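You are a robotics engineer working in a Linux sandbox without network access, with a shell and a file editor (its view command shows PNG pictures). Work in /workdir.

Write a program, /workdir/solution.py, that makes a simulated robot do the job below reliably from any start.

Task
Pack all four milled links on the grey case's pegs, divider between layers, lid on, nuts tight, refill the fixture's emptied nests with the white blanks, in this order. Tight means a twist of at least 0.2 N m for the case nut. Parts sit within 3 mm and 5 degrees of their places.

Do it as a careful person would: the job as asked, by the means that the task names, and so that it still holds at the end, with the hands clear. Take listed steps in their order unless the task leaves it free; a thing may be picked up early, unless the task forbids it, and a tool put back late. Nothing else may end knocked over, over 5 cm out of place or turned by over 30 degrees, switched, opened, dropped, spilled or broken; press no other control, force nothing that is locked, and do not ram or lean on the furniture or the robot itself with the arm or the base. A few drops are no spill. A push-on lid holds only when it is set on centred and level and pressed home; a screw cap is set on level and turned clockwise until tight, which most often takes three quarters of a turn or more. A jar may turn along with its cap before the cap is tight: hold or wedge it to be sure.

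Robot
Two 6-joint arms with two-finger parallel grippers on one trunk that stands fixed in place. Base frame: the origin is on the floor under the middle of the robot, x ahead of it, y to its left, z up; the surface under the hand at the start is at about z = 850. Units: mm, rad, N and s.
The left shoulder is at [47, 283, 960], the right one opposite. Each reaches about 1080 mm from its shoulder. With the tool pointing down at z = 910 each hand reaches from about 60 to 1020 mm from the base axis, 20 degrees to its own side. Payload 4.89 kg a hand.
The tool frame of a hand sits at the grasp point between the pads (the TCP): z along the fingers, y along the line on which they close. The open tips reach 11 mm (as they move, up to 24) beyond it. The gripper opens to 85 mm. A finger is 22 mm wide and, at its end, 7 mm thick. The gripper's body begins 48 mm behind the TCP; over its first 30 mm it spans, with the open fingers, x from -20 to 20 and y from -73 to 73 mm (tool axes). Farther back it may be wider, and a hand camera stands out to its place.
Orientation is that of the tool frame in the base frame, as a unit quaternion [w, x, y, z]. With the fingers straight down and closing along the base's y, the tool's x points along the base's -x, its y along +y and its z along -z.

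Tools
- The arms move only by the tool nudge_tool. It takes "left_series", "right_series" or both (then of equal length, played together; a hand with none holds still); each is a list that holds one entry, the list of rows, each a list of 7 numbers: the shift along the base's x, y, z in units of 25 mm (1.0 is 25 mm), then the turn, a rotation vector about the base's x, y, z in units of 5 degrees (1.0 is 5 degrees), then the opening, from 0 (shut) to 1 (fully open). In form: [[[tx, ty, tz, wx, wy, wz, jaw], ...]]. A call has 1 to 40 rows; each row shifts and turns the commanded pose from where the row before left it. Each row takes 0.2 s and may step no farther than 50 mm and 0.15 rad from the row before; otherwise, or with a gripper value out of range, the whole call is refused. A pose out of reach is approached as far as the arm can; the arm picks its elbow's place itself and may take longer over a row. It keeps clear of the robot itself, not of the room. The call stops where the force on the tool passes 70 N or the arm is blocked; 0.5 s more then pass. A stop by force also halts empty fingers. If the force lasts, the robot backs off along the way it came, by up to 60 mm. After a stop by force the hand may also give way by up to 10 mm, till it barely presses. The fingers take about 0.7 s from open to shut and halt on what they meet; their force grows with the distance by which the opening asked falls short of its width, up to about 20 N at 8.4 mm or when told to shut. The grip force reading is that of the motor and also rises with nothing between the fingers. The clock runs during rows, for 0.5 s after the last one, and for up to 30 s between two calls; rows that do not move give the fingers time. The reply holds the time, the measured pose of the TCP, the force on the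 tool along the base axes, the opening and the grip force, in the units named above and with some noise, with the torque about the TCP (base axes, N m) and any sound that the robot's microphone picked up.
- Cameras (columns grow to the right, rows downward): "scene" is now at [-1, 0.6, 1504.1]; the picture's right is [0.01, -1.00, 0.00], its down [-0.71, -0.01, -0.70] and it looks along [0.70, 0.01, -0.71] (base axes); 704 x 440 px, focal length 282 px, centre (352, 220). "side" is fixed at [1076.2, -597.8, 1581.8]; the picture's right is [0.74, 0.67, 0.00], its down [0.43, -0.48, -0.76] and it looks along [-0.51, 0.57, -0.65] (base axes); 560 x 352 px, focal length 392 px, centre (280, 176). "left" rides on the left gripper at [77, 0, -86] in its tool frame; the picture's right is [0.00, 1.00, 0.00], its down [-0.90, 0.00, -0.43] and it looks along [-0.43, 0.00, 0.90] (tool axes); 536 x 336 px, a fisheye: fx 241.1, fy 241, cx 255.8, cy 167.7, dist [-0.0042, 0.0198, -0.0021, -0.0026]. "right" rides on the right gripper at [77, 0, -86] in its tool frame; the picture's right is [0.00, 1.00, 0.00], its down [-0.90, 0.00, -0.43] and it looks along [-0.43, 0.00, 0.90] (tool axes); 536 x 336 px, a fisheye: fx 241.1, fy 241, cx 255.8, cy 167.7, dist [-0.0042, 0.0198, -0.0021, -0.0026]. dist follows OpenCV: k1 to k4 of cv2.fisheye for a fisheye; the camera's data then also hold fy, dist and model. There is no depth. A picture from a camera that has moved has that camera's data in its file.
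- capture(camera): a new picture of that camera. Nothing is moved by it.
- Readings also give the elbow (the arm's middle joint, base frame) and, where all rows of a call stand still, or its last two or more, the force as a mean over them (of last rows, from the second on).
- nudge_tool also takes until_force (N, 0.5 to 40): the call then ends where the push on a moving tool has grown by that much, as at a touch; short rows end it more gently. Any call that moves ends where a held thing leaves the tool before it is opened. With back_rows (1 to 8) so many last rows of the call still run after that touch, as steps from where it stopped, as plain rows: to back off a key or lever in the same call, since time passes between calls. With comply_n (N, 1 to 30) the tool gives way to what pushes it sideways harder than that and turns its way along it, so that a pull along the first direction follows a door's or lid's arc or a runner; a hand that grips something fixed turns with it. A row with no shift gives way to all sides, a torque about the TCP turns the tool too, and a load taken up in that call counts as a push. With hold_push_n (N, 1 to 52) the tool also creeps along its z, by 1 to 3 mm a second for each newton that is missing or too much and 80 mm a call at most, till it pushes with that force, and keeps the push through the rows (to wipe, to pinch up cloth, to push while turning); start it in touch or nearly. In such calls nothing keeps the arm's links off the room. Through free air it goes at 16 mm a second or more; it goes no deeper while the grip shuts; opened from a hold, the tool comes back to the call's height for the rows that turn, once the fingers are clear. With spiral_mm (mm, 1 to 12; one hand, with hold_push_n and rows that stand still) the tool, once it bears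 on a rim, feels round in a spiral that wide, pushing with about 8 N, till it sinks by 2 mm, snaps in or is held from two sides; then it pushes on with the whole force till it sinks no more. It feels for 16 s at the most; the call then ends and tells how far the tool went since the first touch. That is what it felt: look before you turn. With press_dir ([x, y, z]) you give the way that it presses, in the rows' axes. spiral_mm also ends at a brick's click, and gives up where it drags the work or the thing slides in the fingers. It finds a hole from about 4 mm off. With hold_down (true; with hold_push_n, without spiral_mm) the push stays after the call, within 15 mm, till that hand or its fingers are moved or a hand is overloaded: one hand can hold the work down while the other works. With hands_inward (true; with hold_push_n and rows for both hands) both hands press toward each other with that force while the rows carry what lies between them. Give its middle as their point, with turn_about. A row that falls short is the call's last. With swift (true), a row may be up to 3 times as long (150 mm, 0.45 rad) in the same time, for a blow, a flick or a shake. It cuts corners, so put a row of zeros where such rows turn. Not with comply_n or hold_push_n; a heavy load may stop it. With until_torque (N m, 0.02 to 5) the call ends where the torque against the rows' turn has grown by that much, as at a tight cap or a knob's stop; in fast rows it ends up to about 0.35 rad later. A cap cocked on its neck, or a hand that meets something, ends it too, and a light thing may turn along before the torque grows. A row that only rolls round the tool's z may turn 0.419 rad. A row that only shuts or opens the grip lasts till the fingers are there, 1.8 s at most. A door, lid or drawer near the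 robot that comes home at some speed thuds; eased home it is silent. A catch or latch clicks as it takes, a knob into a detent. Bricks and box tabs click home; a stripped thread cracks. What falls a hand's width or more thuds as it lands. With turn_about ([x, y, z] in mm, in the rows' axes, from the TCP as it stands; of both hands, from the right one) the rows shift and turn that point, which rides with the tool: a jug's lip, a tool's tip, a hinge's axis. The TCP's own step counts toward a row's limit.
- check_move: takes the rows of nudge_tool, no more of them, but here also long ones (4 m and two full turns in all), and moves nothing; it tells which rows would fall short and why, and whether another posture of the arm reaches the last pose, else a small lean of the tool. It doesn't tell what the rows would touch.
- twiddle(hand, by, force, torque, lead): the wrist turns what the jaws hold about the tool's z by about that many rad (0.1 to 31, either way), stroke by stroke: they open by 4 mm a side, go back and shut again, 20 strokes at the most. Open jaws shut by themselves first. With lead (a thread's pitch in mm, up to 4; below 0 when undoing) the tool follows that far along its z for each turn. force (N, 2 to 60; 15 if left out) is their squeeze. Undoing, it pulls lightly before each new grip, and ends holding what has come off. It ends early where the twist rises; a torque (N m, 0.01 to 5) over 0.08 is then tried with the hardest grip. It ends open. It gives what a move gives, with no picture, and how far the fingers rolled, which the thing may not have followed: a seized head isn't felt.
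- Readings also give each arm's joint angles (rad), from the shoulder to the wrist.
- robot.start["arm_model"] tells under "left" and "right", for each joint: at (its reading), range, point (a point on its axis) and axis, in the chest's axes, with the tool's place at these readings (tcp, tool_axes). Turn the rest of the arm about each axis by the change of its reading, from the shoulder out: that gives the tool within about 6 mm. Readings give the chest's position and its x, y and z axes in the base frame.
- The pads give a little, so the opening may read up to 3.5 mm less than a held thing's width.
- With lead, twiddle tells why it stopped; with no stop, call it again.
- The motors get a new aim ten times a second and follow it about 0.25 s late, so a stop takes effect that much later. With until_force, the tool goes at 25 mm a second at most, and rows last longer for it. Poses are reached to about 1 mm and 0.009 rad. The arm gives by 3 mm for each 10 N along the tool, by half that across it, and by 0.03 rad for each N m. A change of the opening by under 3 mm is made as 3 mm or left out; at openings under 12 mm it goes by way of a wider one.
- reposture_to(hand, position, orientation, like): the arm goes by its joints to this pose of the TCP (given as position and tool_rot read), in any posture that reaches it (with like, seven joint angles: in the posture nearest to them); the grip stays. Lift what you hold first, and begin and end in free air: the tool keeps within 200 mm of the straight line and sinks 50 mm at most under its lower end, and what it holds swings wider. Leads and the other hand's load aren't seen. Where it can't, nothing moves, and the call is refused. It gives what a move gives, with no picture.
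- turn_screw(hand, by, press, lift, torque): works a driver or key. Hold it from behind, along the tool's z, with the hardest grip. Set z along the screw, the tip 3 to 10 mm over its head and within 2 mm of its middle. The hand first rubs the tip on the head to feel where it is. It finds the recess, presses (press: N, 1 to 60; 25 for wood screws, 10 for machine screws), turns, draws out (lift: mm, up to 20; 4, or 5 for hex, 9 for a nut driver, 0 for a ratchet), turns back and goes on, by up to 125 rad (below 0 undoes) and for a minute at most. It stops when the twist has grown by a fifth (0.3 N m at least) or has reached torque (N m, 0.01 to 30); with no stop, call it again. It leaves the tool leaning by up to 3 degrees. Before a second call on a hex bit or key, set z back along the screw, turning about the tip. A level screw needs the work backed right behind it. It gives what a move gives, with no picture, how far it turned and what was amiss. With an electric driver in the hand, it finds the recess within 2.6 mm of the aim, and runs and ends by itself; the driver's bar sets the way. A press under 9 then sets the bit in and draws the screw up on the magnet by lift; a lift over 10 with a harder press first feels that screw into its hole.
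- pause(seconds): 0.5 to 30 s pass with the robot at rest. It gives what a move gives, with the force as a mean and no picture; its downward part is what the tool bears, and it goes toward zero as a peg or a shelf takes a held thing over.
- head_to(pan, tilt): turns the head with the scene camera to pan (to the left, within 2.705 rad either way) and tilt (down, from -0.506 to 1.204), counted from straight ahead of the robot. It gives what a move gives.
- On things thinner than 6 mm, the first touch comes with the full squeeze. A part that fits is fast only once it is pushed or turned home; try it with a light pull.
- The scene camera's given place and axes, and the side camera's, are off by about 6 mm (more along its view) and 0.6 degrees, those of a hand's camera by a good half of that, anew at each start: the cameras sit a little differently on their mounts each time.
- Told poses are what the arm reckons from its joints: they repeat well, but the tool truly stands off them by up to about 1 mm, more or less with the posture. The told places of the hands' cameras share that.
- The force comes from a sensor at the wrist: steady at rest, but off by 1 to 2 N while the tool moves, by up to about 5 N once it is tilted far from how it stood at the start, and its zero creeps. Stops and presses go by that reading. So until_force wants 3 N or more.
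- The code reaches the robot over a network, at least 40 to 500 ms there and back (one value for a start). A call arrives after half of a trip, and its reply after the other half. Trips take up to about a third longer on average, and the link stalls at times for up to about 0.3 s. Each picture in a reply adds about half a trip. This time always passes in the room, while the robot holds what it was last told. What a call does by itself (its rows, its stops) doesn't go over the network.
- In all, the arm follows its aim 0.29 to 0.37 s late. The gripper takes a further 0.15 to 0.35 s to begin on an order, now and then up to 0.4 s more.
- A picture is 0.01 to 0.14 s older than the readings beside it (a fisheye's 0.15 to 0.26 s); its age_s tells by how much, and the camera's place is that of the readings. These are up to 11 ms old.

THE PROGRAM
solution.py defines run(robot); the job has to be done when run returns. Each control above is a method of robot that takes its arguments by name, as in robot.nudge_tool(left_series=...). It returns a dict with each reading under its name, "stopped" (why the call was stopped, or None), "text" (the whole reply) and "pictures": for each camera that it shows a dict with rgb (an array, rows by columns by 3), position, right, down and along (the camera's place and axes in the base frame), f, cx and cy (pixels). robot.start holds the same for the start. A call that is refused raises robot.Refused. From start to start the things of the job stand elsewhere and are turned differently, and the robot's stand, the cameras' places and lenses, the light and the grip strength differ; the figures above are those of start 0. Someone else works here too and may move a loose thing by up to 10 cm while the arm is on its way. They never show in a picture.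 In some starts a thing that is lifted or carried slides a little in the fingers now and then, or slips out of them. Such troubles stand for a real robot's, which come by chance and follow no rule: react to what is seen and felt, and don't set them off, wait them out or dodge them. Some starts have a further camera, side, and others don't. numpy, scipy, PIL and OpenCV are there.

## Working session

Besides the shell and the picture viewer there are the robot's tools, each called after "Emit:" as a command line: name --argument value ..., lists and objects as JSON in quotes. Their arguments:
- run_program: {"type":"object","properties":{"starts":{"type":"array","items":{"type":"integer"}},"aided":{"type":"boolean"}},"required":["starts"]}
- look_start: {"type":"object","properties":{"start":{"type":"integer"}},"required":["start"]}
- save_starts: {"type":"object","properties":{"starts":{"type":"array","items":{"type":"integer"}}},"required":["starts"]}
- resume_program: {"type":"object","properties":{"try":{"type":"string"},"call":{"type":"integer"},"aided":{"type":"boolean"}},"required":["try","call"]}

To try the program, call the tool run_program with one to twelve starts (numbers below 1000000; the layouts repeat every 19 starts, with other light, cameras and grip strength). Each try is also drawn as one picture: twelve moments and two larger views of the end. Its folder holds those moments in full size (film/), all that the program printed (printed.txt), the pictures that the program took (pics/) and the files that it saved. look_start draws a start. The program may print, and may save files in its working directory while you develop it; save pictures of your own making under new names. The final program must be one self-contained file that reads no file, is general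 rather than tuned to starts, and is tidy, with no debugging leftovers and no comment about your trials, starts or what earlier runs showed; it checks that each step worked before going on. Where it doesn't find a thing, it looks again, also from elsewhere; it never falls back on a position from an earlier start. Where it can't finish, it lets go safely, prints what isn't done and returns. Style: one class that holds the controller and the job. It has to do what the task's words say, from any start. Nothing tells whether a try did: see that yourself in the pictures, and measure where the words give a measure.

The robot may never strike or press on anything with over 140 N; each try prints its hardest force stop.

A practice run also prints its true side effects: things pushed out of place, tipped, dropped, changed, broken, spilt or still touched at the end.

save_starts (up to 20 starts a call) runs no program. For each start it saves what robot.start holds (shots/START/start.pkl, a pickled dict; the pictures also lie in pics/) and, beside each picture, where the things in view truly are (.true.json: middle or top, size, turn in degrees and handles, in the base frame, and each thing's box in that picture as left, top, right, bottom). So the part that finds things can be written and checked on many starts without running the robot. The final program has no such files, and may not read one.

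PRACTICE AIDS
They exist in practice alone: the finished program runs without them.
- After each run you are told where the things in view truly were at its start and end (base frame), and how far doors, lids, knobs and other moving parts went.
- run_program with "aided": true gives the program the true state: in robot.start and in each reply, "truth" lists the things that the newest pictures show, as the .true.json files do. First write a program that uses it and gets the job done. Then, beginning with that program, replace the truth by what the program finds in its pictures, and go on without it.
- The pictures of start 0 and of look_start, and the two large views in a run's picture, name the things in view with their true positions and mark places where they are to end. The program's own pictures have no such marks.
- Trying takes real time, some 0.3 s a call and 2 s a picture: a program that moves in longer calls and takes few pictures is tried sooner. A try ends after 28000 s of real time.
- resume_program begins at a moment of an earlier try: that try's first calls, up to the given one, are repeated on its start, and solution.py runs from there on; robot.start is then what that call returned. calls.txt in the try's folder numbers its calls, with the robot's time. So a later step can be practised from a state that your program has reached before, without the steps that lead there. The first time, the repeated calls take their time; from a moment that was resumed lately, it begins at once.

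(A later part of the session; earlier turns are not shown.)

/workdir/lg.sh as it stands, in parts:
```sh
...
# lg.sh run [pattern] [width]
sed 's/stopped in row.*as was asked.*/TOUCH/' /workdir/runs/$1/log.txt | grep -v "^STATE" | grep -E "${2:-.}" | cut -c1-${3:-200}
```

Emit:
run_program --starts '[44,51,40,42,43,45,46,47]'

```text
start 44: the program ran to its end; ended at 821 s after 394 calls; force stops 0; side effects: none; picture: runs/019_start44/film.png
truly, at the start (base frame, mm): milled link middle [906.0, 151.0, 935.0], turned 0.0 degrees; milled link middle [906.0, 507.0, 935.0], turned 0.0 degrees; milled link middle [738.0, -300.0, 862.0], turned -2.0 degrees; milled link middle [806.0, -300.0, 862.0], turned 3.0 degrees; case divider middle [622.0, 182.0, 860.0], turned 90.0 degrees; case lid middle [613.0, -175.0, 861.0], turned 91.0 degrees; case nut middle [586.0, -34.0, 858.0], turned -4.0 degrees; case nut middle [608.0, 27.0, 858.0], turned -46.0 degrees; white blank middle [606.0, 302.0, 858.0], turned 106.0 degrees; white blank middle [598.0, 378.0, 858.0], turned 92.0 degrees; spindle guard middle [806.0, 698.0, 1343.0], turned to 0.0 degrees (shut 0.0, open 100.0)
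truly, at the end (base frame, mm): milled link middle [784.0, 24.0, 881.0], turned 0.0 degrees; milled link middle [726.0, 24.0, 881.0], turned 179.0 degrees; milled link middle [784.0, 24.0, 862.0], turned 0.0 degrees; milled link middle [726.0, 25.0, 862.0], turned 0.0 degrees; case divider middle [755.0, 24.0, 880.0], turned 180.0 degrees; case lid middle [755.0, 24.0, 904.0], turned 0.0 degrees; case nut middle [837.0, 24.0, 905.0], turned 64.0 degrees; case nut middle [673.0, 24.0, 905.0], turned 30.0 degrees; white blank middle [906.0, 151.0, 936.0], turned 180.0 degrees; white blank middle [906.0, 507.0, 935.0], turned 0.0 degrees
truly, parts that move: spindle guard turns from 0 (shut) to 100 (open) degrees: 0 at the start, 0 to 0 on the way, 0 at the end; vise screw turns from 0 (shut) to 1080 (open) degrees: 0 at the start, 0 to 0 on the way, 0 at the end; sliding jaw slides from -1 (shut) to 12 (open) mm: 0.1 at the start, 0.1 to 0.1 on the way, 0.1 at the end; near left ball plunger slides from 0 (shut) to 2 (open) mm: -0 at the start, -0 to 0.2 on the way, 0.1 at the end; far left ball plunger slides from 0 (shut) to 2 (open) mm: -0 at the start, -0 to -0 on the way, -0 at the end
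Setback: the link slipped out of the fingers.
[ WARN:0@264.975] global loadsave.cpp:1063 imwrite_ Unsupported depth image for selected encoder is fallbacked to CV_8U.
The job is done.

start 51: the program ran to its end; ended at 695 s after 333 calls; force stops 0; side effects: none; picture: runs/019_start51/film.png
truly, at the start (base frame, mm): milled link middle [806.0, -49.0, 935.0], turned 0.0 degrees; milled link middle [806.0, 307.0, 935.0], turned 0.0 degrees; milled link middle [638.0, -500.0, 862.0], turned -2.0 degrees; milled link middle [706.0, -500.0, 862.0], turned 3.0 degrees; case divider middle [501.0, -24.0, 860.0], turned 84.0 degrees; case lid middle [479.0, -355.0, 861.0], turned 126.0 degrees; case nut middle [493.0, -190.0, 858.0], turned -23.0 degrees; case nut middle [517.0, -140.0, 858.0], turned -18.0 degrees; white blank middle [492.0, 98.0, 858.0], turned 106.0 degrees; white blank middle [493.0, 221.0, 858.0], turned 99.0 degrees; aluminium blank middle [638.0, -330.0, 862.0], turned 2.0 degrees; link case middle [655.0, -175.0, 879.0], turned 0.0 degrees; aluminium blank middle [706.0, -327.0, 862.0], turned -3.0 degrees; spindle guard middle [706.0, 498.0, 1343.0], turned to 0.0 degrees (shut 0.0, open 100.0); tray for blanks middle [745.0, -330.0, 861.0], turned 0.0 degrees; four-nest fixture middle [816.0, 135.0, 922.0], turned 0.0 degrees
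truly, at the end (base frame, mm): milled link middle [686.0, -176.0, 881.0], turned 0.0 degrees; milled link middle [628.0, -176.0, 881.0], turned 180.0 degrees; milled link middle [627.0, -175.0, 862.0], turned 0.0 degrees; milled link middle [685.0, -175.0, 862.0], turned 0.0 degrees; case divider middle [657.0, -176.0, 880.0], turned 0.0 degrees; case lid middle [657.0, -176.0, 904.0], turned 0.0 degrees; case nut middle [739.0, -176.0, 905.0], turned -155.0 degrees; case nut middle [575.0, -176.0, 905.0], turned 62.0 degrees; white blank middle [806.0, 307.0, 935.0], turned 0.0 degrees; white blank middle [806.0, -49.0, 935.0], turned 180.0 degrees; aluminium blank middle [638.0, -330.0, 862.0], turned 2.0 degrees; aluminium blank middle [706.0, -327.0, 862.0], turned -3.0 degrees
truly, parts that move: spindle guard turns from 0 (shut) to 100 (open) degrees: 0 at the start, 0 to 0 on the way, 0 at the end; sliding jaw slides from -1 (shut) to 12 (open) mm: 0.1 at the start, 0.1 to 0.1 on the way, 0.1 at the end; near left ball plunger slides from 0 (shut) to 2 (open) mm: -0 at the start, -0 to -0 on the way, -0 at the end
The job is done.

start 40: the program ran to its end; ended at 689 s after 333 calls; force stops 0; side effects: none; picture: runs/019_start40/film.png
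truly, at the start (base frame, mm): milled link middle [806.0, 101.0, 935.0], turned 0.0 degrees; milled link middle [806.0, 457.0, 935.0], turned 0.0 degrees; milled link middle [638.0, -350.0, 862.0], turned -2.0 degrees; milled link middle [706.0, -350.0, 862.0], turned 3.0 degrees; case divider middle [484.0, 129.0, 860.0], turned 105.0 degrees; case lid middle [506.0, -249.0, 861.0], turned 85.0 degrees; case nut middle [519.0, -84.0, 858.0], turned -20.0 degrees; case nut middle [492.0, 2.0, 858.0], turned 28.0 degrees; white blank middle [493.0, 259.0, 858.0], turned 103.0 degrees; white blank middle [467.0, 324.0, 858.0], turned 96.0 degrees; spindle guard middle [706.0, 648.0, 1343.0], turned to 0.0 degrees (shut 0.0, open 100.0); four-nest fixture middle [816.0, 285.0, 922.0], turned 0.0 degrees; aluminium blank middle [865.0, 457.0, 935.0], turned 0.0 degrees; spindle middle [770.0, 670.0, 1385.0], turned to 0.0 degrees (shut 0.0, open 360.0)
truly, at the end (base frame, mm): milled link middle [686.0, -25.0, 881.0], turned 0.0 degrees; milled link middle [628.0, -25.0, 881.0], turned 180.0 degrees; milled link middle [627.0, -25.0, 862.0], turned 0.0 degrees; milled link middle [685.0, -25.0, 862.0], turned -1.0 degrees; case divider middle [656.0, -25.0, 880.0], turned 180.0 degrees; case lid middle [656.0, -24.0, 904.0], turned -1.0 degrees; case nut middle [574.0, -24.0, 905.0], turned 58.0 degrees; case nut middle [738.0, -26.0, 905.0], turned -75.0 degrees; white blank middle [806.0, 457.0, 935.0], turned 0.0 degrees; white blank middle [806.0, 101.0, 935.0], turned 180.0 degrees
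truly, parts that move: spindle guard turns from 0 (shut) to 100 (open) degrees: 0 at the start, 0 to 0 on the way, 0 at the end; spindle turns from 0 (shut) to 360 (open) degrees: 0 at the start, 0 to 0 on the way, 0 at the end; vise screw turns from 0 (shut) to 1080 (open) degrees: 0 at the start, 0 to 0 on the way, 0 at the end; sliding jaw slides from -1 (shut) to 12 (open) mm: 0.1 at the start, 0.1 to 0.1 on the way, 0.1 at the end; near left ball plunger slides from 0 (shut) to 2 (open) mm: -0 at the start, -0 to -0 on the way, -0 at the end
The job is done.

start 42: the program ran to its end; ended at 695 s after 332 calls; force stops 0; side effects: none; picture: runs/019_start42/film.png
truly, at the start (base frame, mm): milled link middle [856.0, 101.0, 935.0], turned 0.0 degrees; milled link middle [856.0, 457.0, 935.0], turned 0.0 degrees; milled link middle [688.0, -350.0, 862.0], turned -2.0 degrees; milled link middle [756.0, -350.0, 862.0], turned 3.0 degrees; case divider middle [564.0, 135.0, 860.0], turned 106.0 degrees; case lid middle [483.0, -186.0, 861.0], turned 100.0 degrees; case nut middle [506.0, 18.0, 858.0], turned -30.0 degrees; case nut middle [572.0, 3.0, 858.0], turned -16.0 degrees; white blank middle [553.0, 268.0, 858.0], turned 86.0 degrees; white blank middle [563.0, 330.0, 858.0], turned 96.0 degrees; spindle guard middle [756.0, 648.0, 1343.0], turned to 0.0 degrees (shut 0.0, open 100.0); four-nest fixture middle [866.0, 285.0, 922.0], turned 0.0 degrees; aluminium blank middle [688.0, -180.0, 862.0], turned 2.0 degrees; aluminium blank middle [915.0, 457.0, 935.0], turned 0.0 degrees; link case middle [705.0, -25.0, 879.0], turned 0.0 degrees
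truly, at the end (base frame, mm): milled link middle [737.0, -27.0, 881.0], turned -1.0 degrees; milled link middle [679.0, -26.0, 881.0], turned 179.0 degrees; milled link middle [736.0, -26.0, 862.0], turned -1.0 degrees; milled link middle [678.0, -25.0, 862.0], turned -1.0 degrees; case divider middle [707.0, -26.0, 880.0], turned 179.0 degrees; case lid middle [708.0, -25.0, 904.0], turned -1.0 degrees; case nut middle [789.0, -27.0, 905.0], turned -132.0 degrees; case nut middle [625.0, -24.0, 905.0], turned 63.0 degrees; white blank middle [856.0, 101.0, 935.0], turned 180.0 degrees; white blank middle [856.0, 457.0, 935.0], turned 0.0 degrees
truly, parts that move: spindle guard turns from 0 (shut) to 100 (open) degrees: 0 at the start, 0 to 0 on the way, 0 at the end; vise screw turns from 0 (shut) to 1080 (open) degrees: 0 at the start, 0 to 0 on the way, 0 at the end; sliding jaw slides from -1 (shut) to 12 (open) mm: 0.1 at the start, 0.1 to 0.1 on the way, 0.1 at the end; near left ball plunger slides from 0 (shut) to 2 (open) mm: -0 at the start, -0 to -0 on the way, -0 at the end; far left ball plunger slides from 0 (shut) to 2 (open) mm: -0 at the start, -0 to -0 on the way, -0 at the end
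The job is done.

start 43: the program ran to its end; ended at 972 s after 449 calls; force stops 0; side effects: none; picture: runs/019_start43/film.png
truly, at the start (base frame, mm): milled link middle [856.0, 1.0, 935.0], turned 0.0 degrees; milled link middle [856.0, 357.0, 935.0], turned 0.0 degrees; milled link middle [688.0, -450.0, 862.0], turned -2.0 degrees; milled link middle [756.0, -450.0, 862.0], turned 3.0 degrees; case divider middle [572.0, 31.0, 860.0], turned -31.0 degrees; case lid middle [538.0, -311.0, 861.0], turned 95.0 degrees; case nut middle [523.0, -146.0, 858.0], turned 30.0 degrees; case nut middle [519.0, -86.0, 858.0], turned 6.0 degrees; white blank middle [550.0, 155.0, 858.0], turned 90.0 degrees; white blank middle [526.0, 265.0, 858.0], turned 74.0 degrees; aluminium blank middle [688.0, -280.0, 862.0], turned 2.0 degrees; link case middle [705.0, -125.0, 879.0], turned 0.0 degrees; aluminium blank middle [756.0, -277.0, 862.0], turned -3.0 degrees; tray for blanks middle [795.0, -280.0, 861.0], turned 0.0 degrees
truly, at the end (base frame, mm): milled link middle [732.0, -124.0, 881.0], turned 1.0 degrees; milled link middle [674.0, -126.0, 881.0], turned -179.0 degrees; milled link middle [731.0, -125.0, 862.0], turned 0.0 degrees; milled link middle [673.0, -126.0, 862.0], turned 1.0 degrees; case divider middle [703.0, -125.0, 880.0], turned -179.0 degrees; case lid middle [702.0, -125.0, 904.0], turned 1.0 degrees; case nut middle [620.0, -126.0, 905.0], turned 106.0 degrees; case nut middle [784.0, -124.0, 905.0], turned -65.0 degrees; white blank middle [856.0, 1.0, 935.0], turned -180.0 degrees; white blank middle [856.0, 357.0, 935.0], turned 0.0 degrees; aluminium blank middle [688.0, -280.0, 862.0], turned 2.0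 degrees
truly, parts that move: vise screw turns from 0 (shut) to 1080 (open) degrees: 0 at the start, 0 to 0 on the way, 0 at the end; sliding jaw slides from -1 (shut) to 12 (open) mm: 0.1 at the start, 0.1 to 0.1 on the way, 0.1 at the end; spindle guard turns from 0 (shut) to 100 (open) degrees: 0 at the start, 0 to 0 on the way, 0 at the end; near left ball plunger slides from 0 (shut) to 2 (open) mm: -0 at the start, -0 to -0 on the way, -0 at the end; far left ball plunger slides from 0 (shut) to 2 (open) mm: -0 at the start, -0 to -0 on the way, -0 at the end
Setback: the divider does not sit in its place.
[ WARN:0@266.934] global loadsave.cpp:1063 imwrite_ Unsupported depth image for selected encoder is fallbacked to CV_8U.
Setback: the fingers did not get hold of the divider.
Setback: the fingers did not get hold of the divider.
Setback: the fingers did not get hold of the divider.
Setback: the fingers did not get hold of the divider.
The job is done.

start 45: the program ran to its end; ended at 744 s after 333 calls; force stops 0; side effects: none; picture: runs/019_start45/film.png
truly, at the start (base frame, mm): milled link middle [806.0, 1.0, 935.0], turned 0.0 degrees; milled link middle [806.0, 357.0, 935.0], turned 0.0 degrees; milled link middle [638.0, -450.0, 862.0], turned -2.0 degrees; milled link middle [706.0, -450.0, 862.0], turned 3.0 degrees; case divider middle [512.0, 28.0, 860.0], turned 96.0 degrees; case lid middle [412.0, -255.0, 861.0], turned 97.0 degrees; case nut middle [415.0, -85.0, 858.0], turned 4.0 degrees; case nut middle [462.0, -114.0, 858.0], turned 22.0 degrees; white blank middle [469.0, 153.0, 858.0], turned 107.0 degrees; white blank middle [512.0, 255.0, 858.0], turned 116.0 degrees; four-nest fixture middle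 [816.0, 185.0, 922.0], turned 0.0 degrees; aluminium blank middle [638.0, -280.0, 862.0], turned 2.0 degrees; link case middle [655.0, -125.0, 879.0], turned 0.0 degrees; aluminium blank middle [706.0, -277.0, 862.0], turned -3.0 degrees; aluminium blank middle [865.0, 1.0, 935.0], turned 0.0 degrees; tray for blanks middle [745.0, -280.0, 861.0], turned 0.0 degrees
truly, at the end (base frame, mm): milled link middle [685.0, -125.0, 881.0], turned 0.0 degrees; milled link middle [627.0, -124.0, 881.0], turned 179.0 degrees; milled link middle [626.0, -125.0, 862.0], turned -1.0 degrees; milled link middle [684.0, -125.0, 862.0], turned 0.0 degrees; case divider middle [656.0, -125.0, 880.0], turned -1.0 degrees; case lid middle [655.0, -125.0, 904.0], turned -1.0 degrees; case nut middle [737.0, -126.0, 905.0], turned -98.0 degrees; case nut middle [573.0, -124.0, 905.0], turned 100.0 degrees; white blank middle [806.0, 1.0, 935.0], turned -180.0 degrees; white blank middle [806.0, 357.0, 935.0], turned 0.0 degrees; aluminium blank middle [638.0, -280.0, 862.0], turned 2.0 degrees
truly, parts that move: vise screw turns from 0 (shut) to 1080 (open) degrees: 0 at the start, 0 to 0 on the way, 0 at the end; sliding jaw slides from -1 (shut) to 12 (open) mm: 0.1 at the start, 0.1 to 0.1 on the way, 0.1 at the end; near left ball plunger slides from 0 (shut) to 2 (open) mm: -0 at the start, -0 to -0 on the way, -0 at the end
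The job is done.

start 46: the program ran to its end; ended at 771 s after 329 calls; force stops 0; side effects: none; picture: runs/019_start46/film.png
truly, at the start (base frame, mm): milled link middle [856.0, 1.0, 935.0], turned 0.0 degrees; milled link middle [856.0, 357.0, 935.0], turned 0.0 degrees; milled link middle [688.0, -450.0, 862.0], turned -2.0 degrees; milled link middle [756.0, -450.0, 862.0], turned 3.0 degrees; case divider middle [532.0, 20.0, 860.0], turned 93.0 degrees; case lid middle [534.0, -307.0, 861.0], turned 88.0 degrees; case nut middle [493.0, -145.0, 858.0], turned 17.0 degrees; case nut middle [574.0, -95.0, 858.0], turned -7.0 degrees; white blank middle [573.0, 138.0, 858.0], turned 81.0 degrees; white blank middle [510.0, 217.0, 858.0], turned 65.0 degrees; four-nest fixture middle [866.0, 185.0, 922.0], turned 0.0 degrees
truly, at the end (base frame, mm): milled link middle [735.0, -125.0, 881.0], turned -1.0 degrees; milled link middle [677.0, -124.0, 881.0], turned 179.0 degrees; milled link middle [735.0, -124.0, 862.0], turned -2.0 degrees; milled link middle [677.0, -124.0, 862.0], turned -1.0 degrees; case divider middle [706.0, -125.0, 880.0], turned -1.0 degrees; case lid middle [706.0, -124.0, 904.0], turned -1.0 degrees; case nut middle [788.0, -126.0, 905.0], turned -86.0 degrees; case nut middle [624.0, -122.0, 905.0], turned 69.0 degrees; white blank middle [856.0, 357.0, 935.0], turned 0.0 degrees; white blank middle [857.0, 1.0, 935.0], turned -180.0 degrees; aluminium blank middle [688.0, -280.0, 862.0], turned 2.0 degrees
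truly, parts that move: sliding jaw slides from -1 (shut) to 12 (open) mm: 0.1 at the start, 0.1 to 0.1 on the way, 0.1 at the end; spindle guard turns from 0 (shut) to 100 (open) degrees: 0 at the start, 0 to 0 on the way, 0 at the end; near left ball plunger slides from 0 (shut) to 2 (open) mm: -0 at the start, -0 to -0 on the way, -0 at the end
The job is done.

start 47: the program ran to its end; ended at 854 s after 354 calls; force stops 0; side effects: none; picture: runs/019_start47/film.png
truly, at the start (base frame, mm): milled link middle [856.0, 51.0, 935.0], turned 0.0 degrees; milled link middle [856.0, 407.0, 935.0], turned 0.0 degrees; milled link middle [688.0, -400.0, 862.0], turned -2.0 degrees; milled link middle [756.0, -400.0, 862.0], turned 3.0 degrees; case divider middle [543.0, 70.0, 860.0], turned 84.0 degrees; case lid middle [497.0, -237.0, 861.0], turned 68.0 degrees; case nut middle [477.0, -46.0, 858.0], turned -17.0 degrees; case nut middle [530.0, -94.0, 858.0], turned 17.0 degrees; white blank middle [557.0, 202.0, 858.0], turned 93.0 degrees; white blank middle [520.0, 282.0, 858.0], turned 54.0 degrees; four-nest fixture middle [866.0, 235.0, 922.0], turned 0.0 degrees
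truly, at the end (base frame, mm): milled link middle [736.0, -75.0, 881.0], turned 0.0 degrees; milled link middle [678.0, -76.0, 881.0], turned 179.0 degrees; milled link middle [677.0, -75.0, 862.0], turned 0.0 degrees; milled link middle [735.0, -76.0, 862.0], turned 0.0 degrees; case divider middle [707.0, -75.0, 880.0], turned 0.0 degrees; case lid middle [707.0, -75.0, 904.0], turned 0.0 degrees; case nut middle [788.0, -76.0, 905.0], turned -115.0 degrees; case nut middle [624.0, -75.0, 905.0], turned 98.0 degrees; white blank middle [856.0, 407.0, 935.0], turned 0.0 degrees; white blank middle [856.0, 51.0, 935.0], turned 180.0 degrees
truly, parts that move: vise screw turns from 0 (shut) to 1080 (open) degrees: 0 at the start, 0 to 0 on the way, 0 at the end; sliding jaw slides from -1 (shut) to 12 (open) mm: 0.1 at the start, 0.1 to 0.1 on the way, 0.1 at the end; spindle guard turns from 0 (shut) to 100 (open) degrees: 0 at the start, 0 to 0 on the way, 0 at the end; near left ball plunger slides from 0 (shut) to 2 (open) mm: -0 at the start, -0 to -0 on the way, -0 at the end
The job is done.
```

```bash
cd /workdir; sed -n '/===== divider/,/===== link right/p' runs/019_start43/log.txt | sed 's/stopped in row.*as was asked.*/TOUCH/; s/\[np.float.*//' | grep -v STATE | cut -c1-250; echo; grep -B6 -A32 "SETBACK" runs/019_start44/log.txt | sed 's/stopped in row.*as was asked.*/TOUCH/; s/\[np.float.*//' | cut -c1-250
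```

```text
===== divider None 202.1 call 108
  sightings <divider (573.8 31.5 854.0 y-31.09 t0.01) sup 1.00 hol 0.00 seen 0.73 dbt 0.34> <divider (817.4 121.8 850.5 y-90.26 t0.01) sup 0.69 hol 0.00 seen 1.00 dbt 0.34>
   picture 28 right (559.0 8.4 957.7 y59.10 t25.71) 85.3 t 209.4
  pick look right False <divider (571.9 30.3 848.9 y-31.01 t0.09) sup 0.98 hol 0.00 seen 0.95 dbt 0.09>
   picture 29 right (556.8 7.3 910.7 y59.04 t25.43) 85.3 t 213.0
  pick look right True <divider (571.7 30.4 848.9 y-31.04 t0.04) sup 1.00 hol 0.00 seen 0.40 dbt 0.10>
  grip right divider (557.6 7.1 881.2 y58.96 t25.47) short 0.9 width 14.0 37.5 [1.4, 0.2, 3.4]
   picture 30 right (705.5 -148.8 956.2 y-89.79 t25.40) 14.0 t 227.8
  held <divider (705.4 -175.8 923.9 y179.92 t1.75) sup 0.96 hol 0.00 seen 0.47 dbt 0.12> change [-0.04 -0.56 -0.18 -0.13  2.02 -0.15] 
  near <case (705.1 -125.2 847.3 y0.19 t0.02) sup 1.00 hol 0.00 seen 0.53 dbt 0.09>
  seat (705.1 -125.1 867.3 y0.19 t0.02)
   settle 1 0.2
   move right (706.1 -98.2 894.8 y-89.54 t25.50) -> (706.2 -98.5 901.9 y-89.62 t25.43) [-2.6, 0.5, -1.0] 14.0 TOUCH
  probe 0 0 short 2.27 off [ 0.17 -0.28] [-2.6, 0.5, -1.0] [0.03, -0.33, -0.21]
   move right (706.2 -98.5 894.6 y-89.62 t25.43) -> (705.6 -98.1 900.6 y-89.64 t25.53) [-2.7, 0.4, -1.3] 14.0 TOUCH
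  pushed 0.97
   picture 31 right (705.9 -98.2 958.1 y-89.61 t25.58) 85.0 t 242.3
  near <case (707.8 -125.2 848.2 y0.15 t0.02) sup 0.69 hol 0.00 seen 0.42 dbt 0.15>
  placed <divider (705.0 -125.5 868.0 y0.29 t1.49) sup 0.97 hol 0.00 seen 0.85 dbt 0.09> [-2.72 -0.3  -0.21 -0.88 -1.19  0.15]
!!!!! SETBACK the divider does not sit in its place call 129 (707.8 -125.2 868.2 y0.15 t0.02)
   picture 32 left (759.5 31.0 1078.5 y90.11 t25.50) 85.3 t 250.6
  fallen <divider (705.7 -124.7 871.7 y0.23 t0.78) sup 0.99 hol 0.00 seen 1.00 dbt 0.24>
   picture 33 right (716.8 -175.6 956.7 y0.10 t9.76) 85.0 t 262.8
   picture 34 right (716.1 -75.7 957.3 y0.10 t9.76) 85.0 t 265.0
  inspect [ 706. -125.  872.] <divider (705.0 -125.6 894.9 y0.18 t1.04) sup 0.88 hol 0.00 seen 0.89 dbt 0.06>0.88 <divider (705.0 -125.6 894.9 y0.19 t1.03) sup 0.88 hol 0.00 seen 0.89 dbt 0.06>0.86 <divider (700.3 -120.6 878.8 y0.09 t3.31) sup 0.76 h
  seize <divider (705.0 -125.6 894.9 y0.18 t1.04) sup 0.88 hol 0.00 seen 0.89 dbt 0.06> ('right', '(704.7 -91.6 925.5 y-89.82 t1.04)', np.float64(21.1))
  grip right divider (704.7 -91.6 925.5 y-89.82 t1.04) short 0.7 width 0.0 29.8 [-0.4, 0.3, 0.7]
!!!!! SETBACK the fingers did not get hold of the divider call 143 (705.0 -125.6 894.9 y0.18 t1.04)
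   picture 35 left (758.8 31.5 1078.1 y90.27 t25.66) 85.3 t 291.2
  fallen <divider (705.8 -125.0 871.5 y0.04 t0.39) sup 0.99 hol 0.00 seen 1.00 dbt 0.25>
   picture 36 right (715.0 -175.0 956.3 y0.02 t10.33) 85.0 t 303.3
   picture 37 right (715.4 -75.1 956.2 y0.02 t10.22) 85.0 t 305.5
  inspect [ 706. -125.  872.] <divider (704.8 -125.7 894.7 y0.22 t0.90) sup 0.86 hol 0.00 seen 0.90 dbt 0.06>0.86 <divider (704.8 -125.7 894.7 y0.22 t0.87) sup 0.86 hol 0.00 seen 0.90 dbt 0.06>0.85 <divider (700.2 -130.4 878.7 y0.15 t2.86) sup 0.77 h
  seize <divider (704.8 -125.7 894.7 y0.22 t0.90) sup 0.86 hol 0.00 seen 0.90 dbt 0.06> ('right', '(704.9 -160.6 924.1 y90.22 t0.90)', np.float64(20.9))
  grip right divider (704.9 -160.6 924.1 y90.22 t0.90) short 0.4 width 0.0 27.4 [-0.6, 0.5, 0.3]
!!!!! SETBACK the fingers did not get hold of the divider call 157 (704.8 -125.7 894.7 y0.22 t0.90)
   picture 38 left (759.2 30.7 1078.0 y90.10 t25.73) 85.3 t 332.2
  fallen <divider (705.9 -124.9 870.7 y-0.09 t0.48) sup 0.99 hol 0.00 seen 1.00 dbt 0.25>
   picture 39 right (716.3 -174.3 955.5 y0.02 t9.99) 85.3 t 344.7
   picture 40 right (716.1 -74.4 955.9 y0.02 t9.99) 85.3 t 346.9
  inspect [ 706. -125.  871.] <divider (705.0 -125.4 894.9 y0.21 t0.55) sup 0.83 hol 0.00 seen 0.90 dbt 0.06>0.83 <divider (705.0 -125.4 894.9 y0.20 t0.53) sup 0.83 hol 0.00 seen 0.90 dbt 0.06>0.82 <divider (700.3 -120.8 878.9 y-0.18 t3.56) sup 0.75 
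  seize <divider (705.0 -125.4 894.9 y0.21 t0.55) sup 0.83 hol 0.00 seen 0.90 dbt 0.06> ('right', '(705.2 -149.7 926.1 y90.21 t37.48)', np.float64(17.2))
  grip right divider (705.2 -149.7 926.1 y90.21 t37.48) short 0.6 width 0.0 29.9 [1.8, -0.7, 3.0]
!!!!! SETBACK the fingers did not get hold of the divider call 171 (705.0 -125.4 894.9 y0.21 t0.55)
   picture 41 left (759.1 31.3 1078.3 y90.11 t25.50) 85.3 t 373.0
  fallen <divider (705.9 -124.2 872.3 y0.17 t0.46) sup 0.99 hol 0.00 seen 1.00 dbt 0.25>
   picture 42 right (715.4 -174.4 957.5 y0.24 t9.87) 85.0 t 385.6
   picture 43 right (716.1 -74.4 957.7 y0.25 t9.87) 85.0 t 387.8
  inspect [ 706. -124.  872.] <divider (704.7 -125.7 894.8 y0.17 t1.02) sup 0.83 hol 0.00 seen 0.89 dbt 0.06>0.83 <divider (704.7 -124.2 894.7 y0.15 t1.60) sup 0.78 hol 0.00 seen 0.90 dbt 0.07>0.78 <divider (700.1 -130.5 878.6 y0.11 t2.56) sup 0.79 h
  seize <divider (704.7 -125.7 894.8 y0.17 t1.02) sup 0.83 hol 0.00 seen 0.89 dbt 0.06> ('right', '(704.6 -102.2 926.7 y-89.83 t39.01)', np.float64(16.9))
  grip right divider (704.6 -102.2 926.7 y-89.83 t39.01) short 0.6 width 0.0 31.0 [-4.5, 0.4, -1.6]
!!!!! SETBACK the fingers did not get hold of the divider call 185 (704.7 -125.7 894.8 y0.17 t1.02)
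   picture 44 left (759.2 31.1 1077.9 y90.14 t25.91) 85.3 t 413.2
  fallen <divider (706.4 -124.5 872.2 y0.20 t0.66) sup 0.99 hol 0.00 seen 1.00 dbt 0.25>
   picture 45 right (716.3 -174.6 957.3 y-0.12 t9.87) 85.3 t 425.4
   picture 46 right (715.7 -75.2 957.5 y-0.12 t9.87) 85.3 t 427.7
  inspect [ 706. -124.  872.] <divider (700.1 -130.4 878.7 y0.02 t2.77) sup 0.81 hol 0.00 seen 0.90 dbt 0.07>0.80 <divider (706.0 -126.3 867.6 y-0.56 t0.71) sup 0.80 hol 0.00 seen 0.90 dbt 0.08>0.79 <divider (704.6 -129.4 892.9 y-0.01 t4.85) sup 0.80
  seize <divider (700.1 -130.4 878.7 y0.02 t2.77) sup 0.81 hol 0.00 seen 0.90 dbt 0.07> ('right', '(700.6 -94.6 907.1 y-90.02 t2.77)', np.float64(7.3))
  grip right divider (700.6 -94.6 907.1 y-90.02 t2.77) short 0.5 width 14.0 37.5 [-0.2, 0.3, 1.1]
   move right (365.8 34.2 863.3 y-90.00 t0.20) -> (365.8 33.9 885.9 y-90.00 t0.16) [-0.3, 0.4, 0.0] 14.0 TOUCH
  laid divider 365.8721094825961 0 7.4
   picture 47 right (338.3 0.1 953.2 y-0.19 t25.54) 85.3 t 460.6
  pick look right False <divider (366.6 3.9 849.1 y-178.20 t0.11) sup 1.00 hol 0.00 seen 1.00 dbt 0.09>
   picture 48 right (365.6 31.3 911.5 y-88.11 t25.65) 85.3 t 464.6
  pick look right True <divider (367.0 4.6 849.0 y-178.19 t0.04) sup 1.00 hol 0.00 seen 0.40 dbt 0.10>
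  grip right divider (366.2 31.8 881.2 y-88.19 t25.48) short 0.4 width 14.0 37.9 [-2.9, 0.8, -1.3]
   picture 49 right (708.0 -148.6 956.6 y-89.99 t25.66) 14.0 t 478.1
  held <divider (707.9 -175.9 924.3 y179.65 t1.86) sup 0.98 hol 0.00 seen 0.47 dbt 0.11> change [ 0.32  0.13 -0.05  0.54  1.56 -0.35] 
  near <case (702.1 -124.9 847.7 y1.37 t0.04) sup 0.98 hol 0.00 seen 0.53 dbt 0.09>
  seat (702.1 -124.9 867.7 y1.37 t0.04)
   settle 0 0.24
   move right (702.5 -97.6 895.0 y-88.25 t25.89) -> (702.7 -97.3 901.5 y-88.18 t25.89) [-3.1, 0.5, -1.9] 14.0 TOUCH
  probe 0 0 short 1.35 off [0.2  0.32] [-3.1, 0.5, -1.9] [0.08, -0.31, -0.18]
   picture 50 right (702.4 -98.2 959.2 y-88.18 t25.89) 85.3 t 490.2
  near <case (702.1 -124.8 848.1 y1.33 t0.01) sup 0.81 hol 0.00 seen 0.43 dbt 0.11>
  placed <divider (702.7 -124.9 867.7 y1.48 t0.61) sup 0.97 hol 0.00 seen 0.85 dbt 0.09> [ 0.65 -0.15 -0.4  -0.16 -0.59  0.15]
===== link right nest 490.2 call 223

STATE {'parked': {'right'}, 'bench': {'left': np.float64(850.3943598270961), 'right': np.float64(850.032421058085)}} call 132
===== link left nest 247.5 call 132
   picture 35 left (904.9 488.0 1002.7 y-90.06 t25.73) 85.3 t 254.7
  near <left nest (906.5 506.0 926.9 y-0.08 t0.07) sup 0.96 hol 0.98 seen 0.95 dbt 0.06>
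  grip left link (906.5 487.6 955.3 y-90.08 t25.47) short 1.0 width 31.6 31.2 [-1.6, -0.6, 1.0]
   move left (906.2 487.7 979.5 y-90.03 t25.33) -> (905.9 487.6 978.4 y-90.06 t25.22) [-0.8, -0.3, -0.4] 0.0 stopped in row 5 (left hand): the held thing left the tool; the commanded pose is now the measured one
!!!!! SETBACK the link slipped out of the fingers call 139 (905.9 505.7 949.4 y-90.17 t0.03)
   picture 36 left (829.2 407.4 1056.6 y-0.47 t9.98) 85.3 t 268.1
  fallen <link (906.1 505.9 927.5 y-90.46 t0.17) sup 0.98 hol 1.00 seen 0.93 dbt 1.35> <bar on edge (939.4 514.1 853.7 y-93.02 t11.86) sup 0.81 hol 0.00 seen 1.00 dbt 2.24> <bar on edge (918.4 154.0 888.5 y88.48 t4.67) sup 0.78 hol 0.00 seen 1.00 dbt
   picture 37 left (865.3 456.2 1003.2 y0.14 t25.07) 85.3 t 275.1
   picture 38 left (905.6 523.6 1006.6 y-90.08 t25.66) 85.3 t 279.2
  inspect [906. 506. 928.] <link (906.3 506.0 927.0 y-90.11 t0.44) sup 0.96 hol 1.00 seen 1.00 dbt 0.11>0.96 <link (906.3 506.0 927.0 y-90.12 t0.44) sup 0.96 hol 1.00 seen 1.00 dbt 0.11>0.94 <bar on edge (941.7 564.6 914.8 y-0.02 t2.62) sup 0.92 hol 
   picture 39 left (905.9 488.1 1000.0 y-90.08 t25.66) 85.3 t 288.1
  near <left nest (905.9 505.9 927.1 y-0.17 t0.05) sup 0.96 hol 1.00 seen 0.95 dbt 0.06>
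  grip left link (905.9 487.6 955.5 y-90.17 t25.48) short 0.8 width 31.6 32.0 [-0.8, -0.6, 0.3]
   move left (415.8 18.2 863.4 y89.95 t25.35) -> (415.9 17.1 879.0 y89.82 t25.07) [1.4, 0.5, -1.0] 31.6 TOUCH
  laid link 415.74890282667207 0 0.5
   picture 40 left (425.1 0.3 947.5 y0.23 t10.10) 84.7 t 316.0
  pocket <link (415.8 -0.2 850.3 y89.75 t0.03) sup 1.00 hol 1.00 seen 1.00 dbt 0.10> 0.081
   picture 41 left (415.5 6.7 951.4 y89.79 t25.75) 84.7 t 320.1
  pick look left False <link (415.8 -0.2 850.0 y89.97 t0.02) sup 0.98 hol 0.95 seen 1.00 dbt 0.10>
   picture 42 left (415.3 6.7 909.4 y89.79 t25.75) 84.7 t 323.4
  pick look left True <link (415.9 -0.5 850.2 y89.82 t0.03) sup 1.00 hol 1.00 seen 1.00 dbt 0.08>
  grip left link (415.9 6.4 878.7 y89.82 t25.47) short 0.6 width 31.6 31.9 [1.1, 0.5, 0.3]
   picture 43 left (726.7 56.6 958.7 y89.76 t25.50) 31.6 t 337.1
  held <link (727.0 50.8 929.8 y89.79 t1.38) sup 0.99 hol 1.00 seen 0.73 dbt 0.25> change [ 0.71 -0.24 -0.5  -0.26 -1.18  0.  ] 
  held level <link (726.9 50.7 930.3 y89.80 t0.30) sup 0.98 hol 0.95 seen 0.72 dbt 0.08> change [ 0.6  -0.13 -0.07  0.   -0.06  0.01]
  near <case (754.6 24.3 850.5 y-0.16 t0.05) sup 0.98 hol 0.00 seen 0.75 dbt 0.07>
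  divider in case <divider (754.8 24.0 869.8 y-0.44 t0.05) sup 0.93 hol 0.00 seen 0.75 dbt 0.10> [ 0.23 -0.27 19.26 -0.    0.01 -0.28]
  seat (725.8 24.2 872.8 y89.56 t0.05)
   settle 0 0.37
   move left (725.8 30.2 896.2 y89.46 t25.59) -> (726.0 30.1 901.2 y89.28 t25.56) [1.6, 0.3, 0.5] 31.6 TOUCH
  probe 0 0 short 0.01 off [ 0.23 -0.07] [1.6, 0.3, 0.5] [-0.04, 0.09, -0.07]
   picture 44 left (726.1 30.1 958.8 y89.28 t25.56) 85.3 t 348.8
  near <case (754.7 24.3 850.6 y-0.21 t0.03) sup 0.99 hol 0.00 seen 0.90 dbt 0.06>
  divider in case <divider (755.0 23.9 870.1 y-0.39 t0.03) sup 0.78 hol 0.00 seen 0.88 dbt 0.11> [ 0.33 -0.39 19.51 -0.    0.   -0.17]
  placed <link (726.1 24.2 872.3 y89.16 t1.74) sup 0.97 hol 1.00 seen 1.00 dbt 0.31> [ 0.14 -0.06 -0.83 -0.68 -1.58 -0.44]
STATE {'parked': {'right'}, 'bench': {'left': np.float64(850.3943598270961), 'right': np.float64(850.032421058085)}} call 179
===== lid None 348.8 call 179
```

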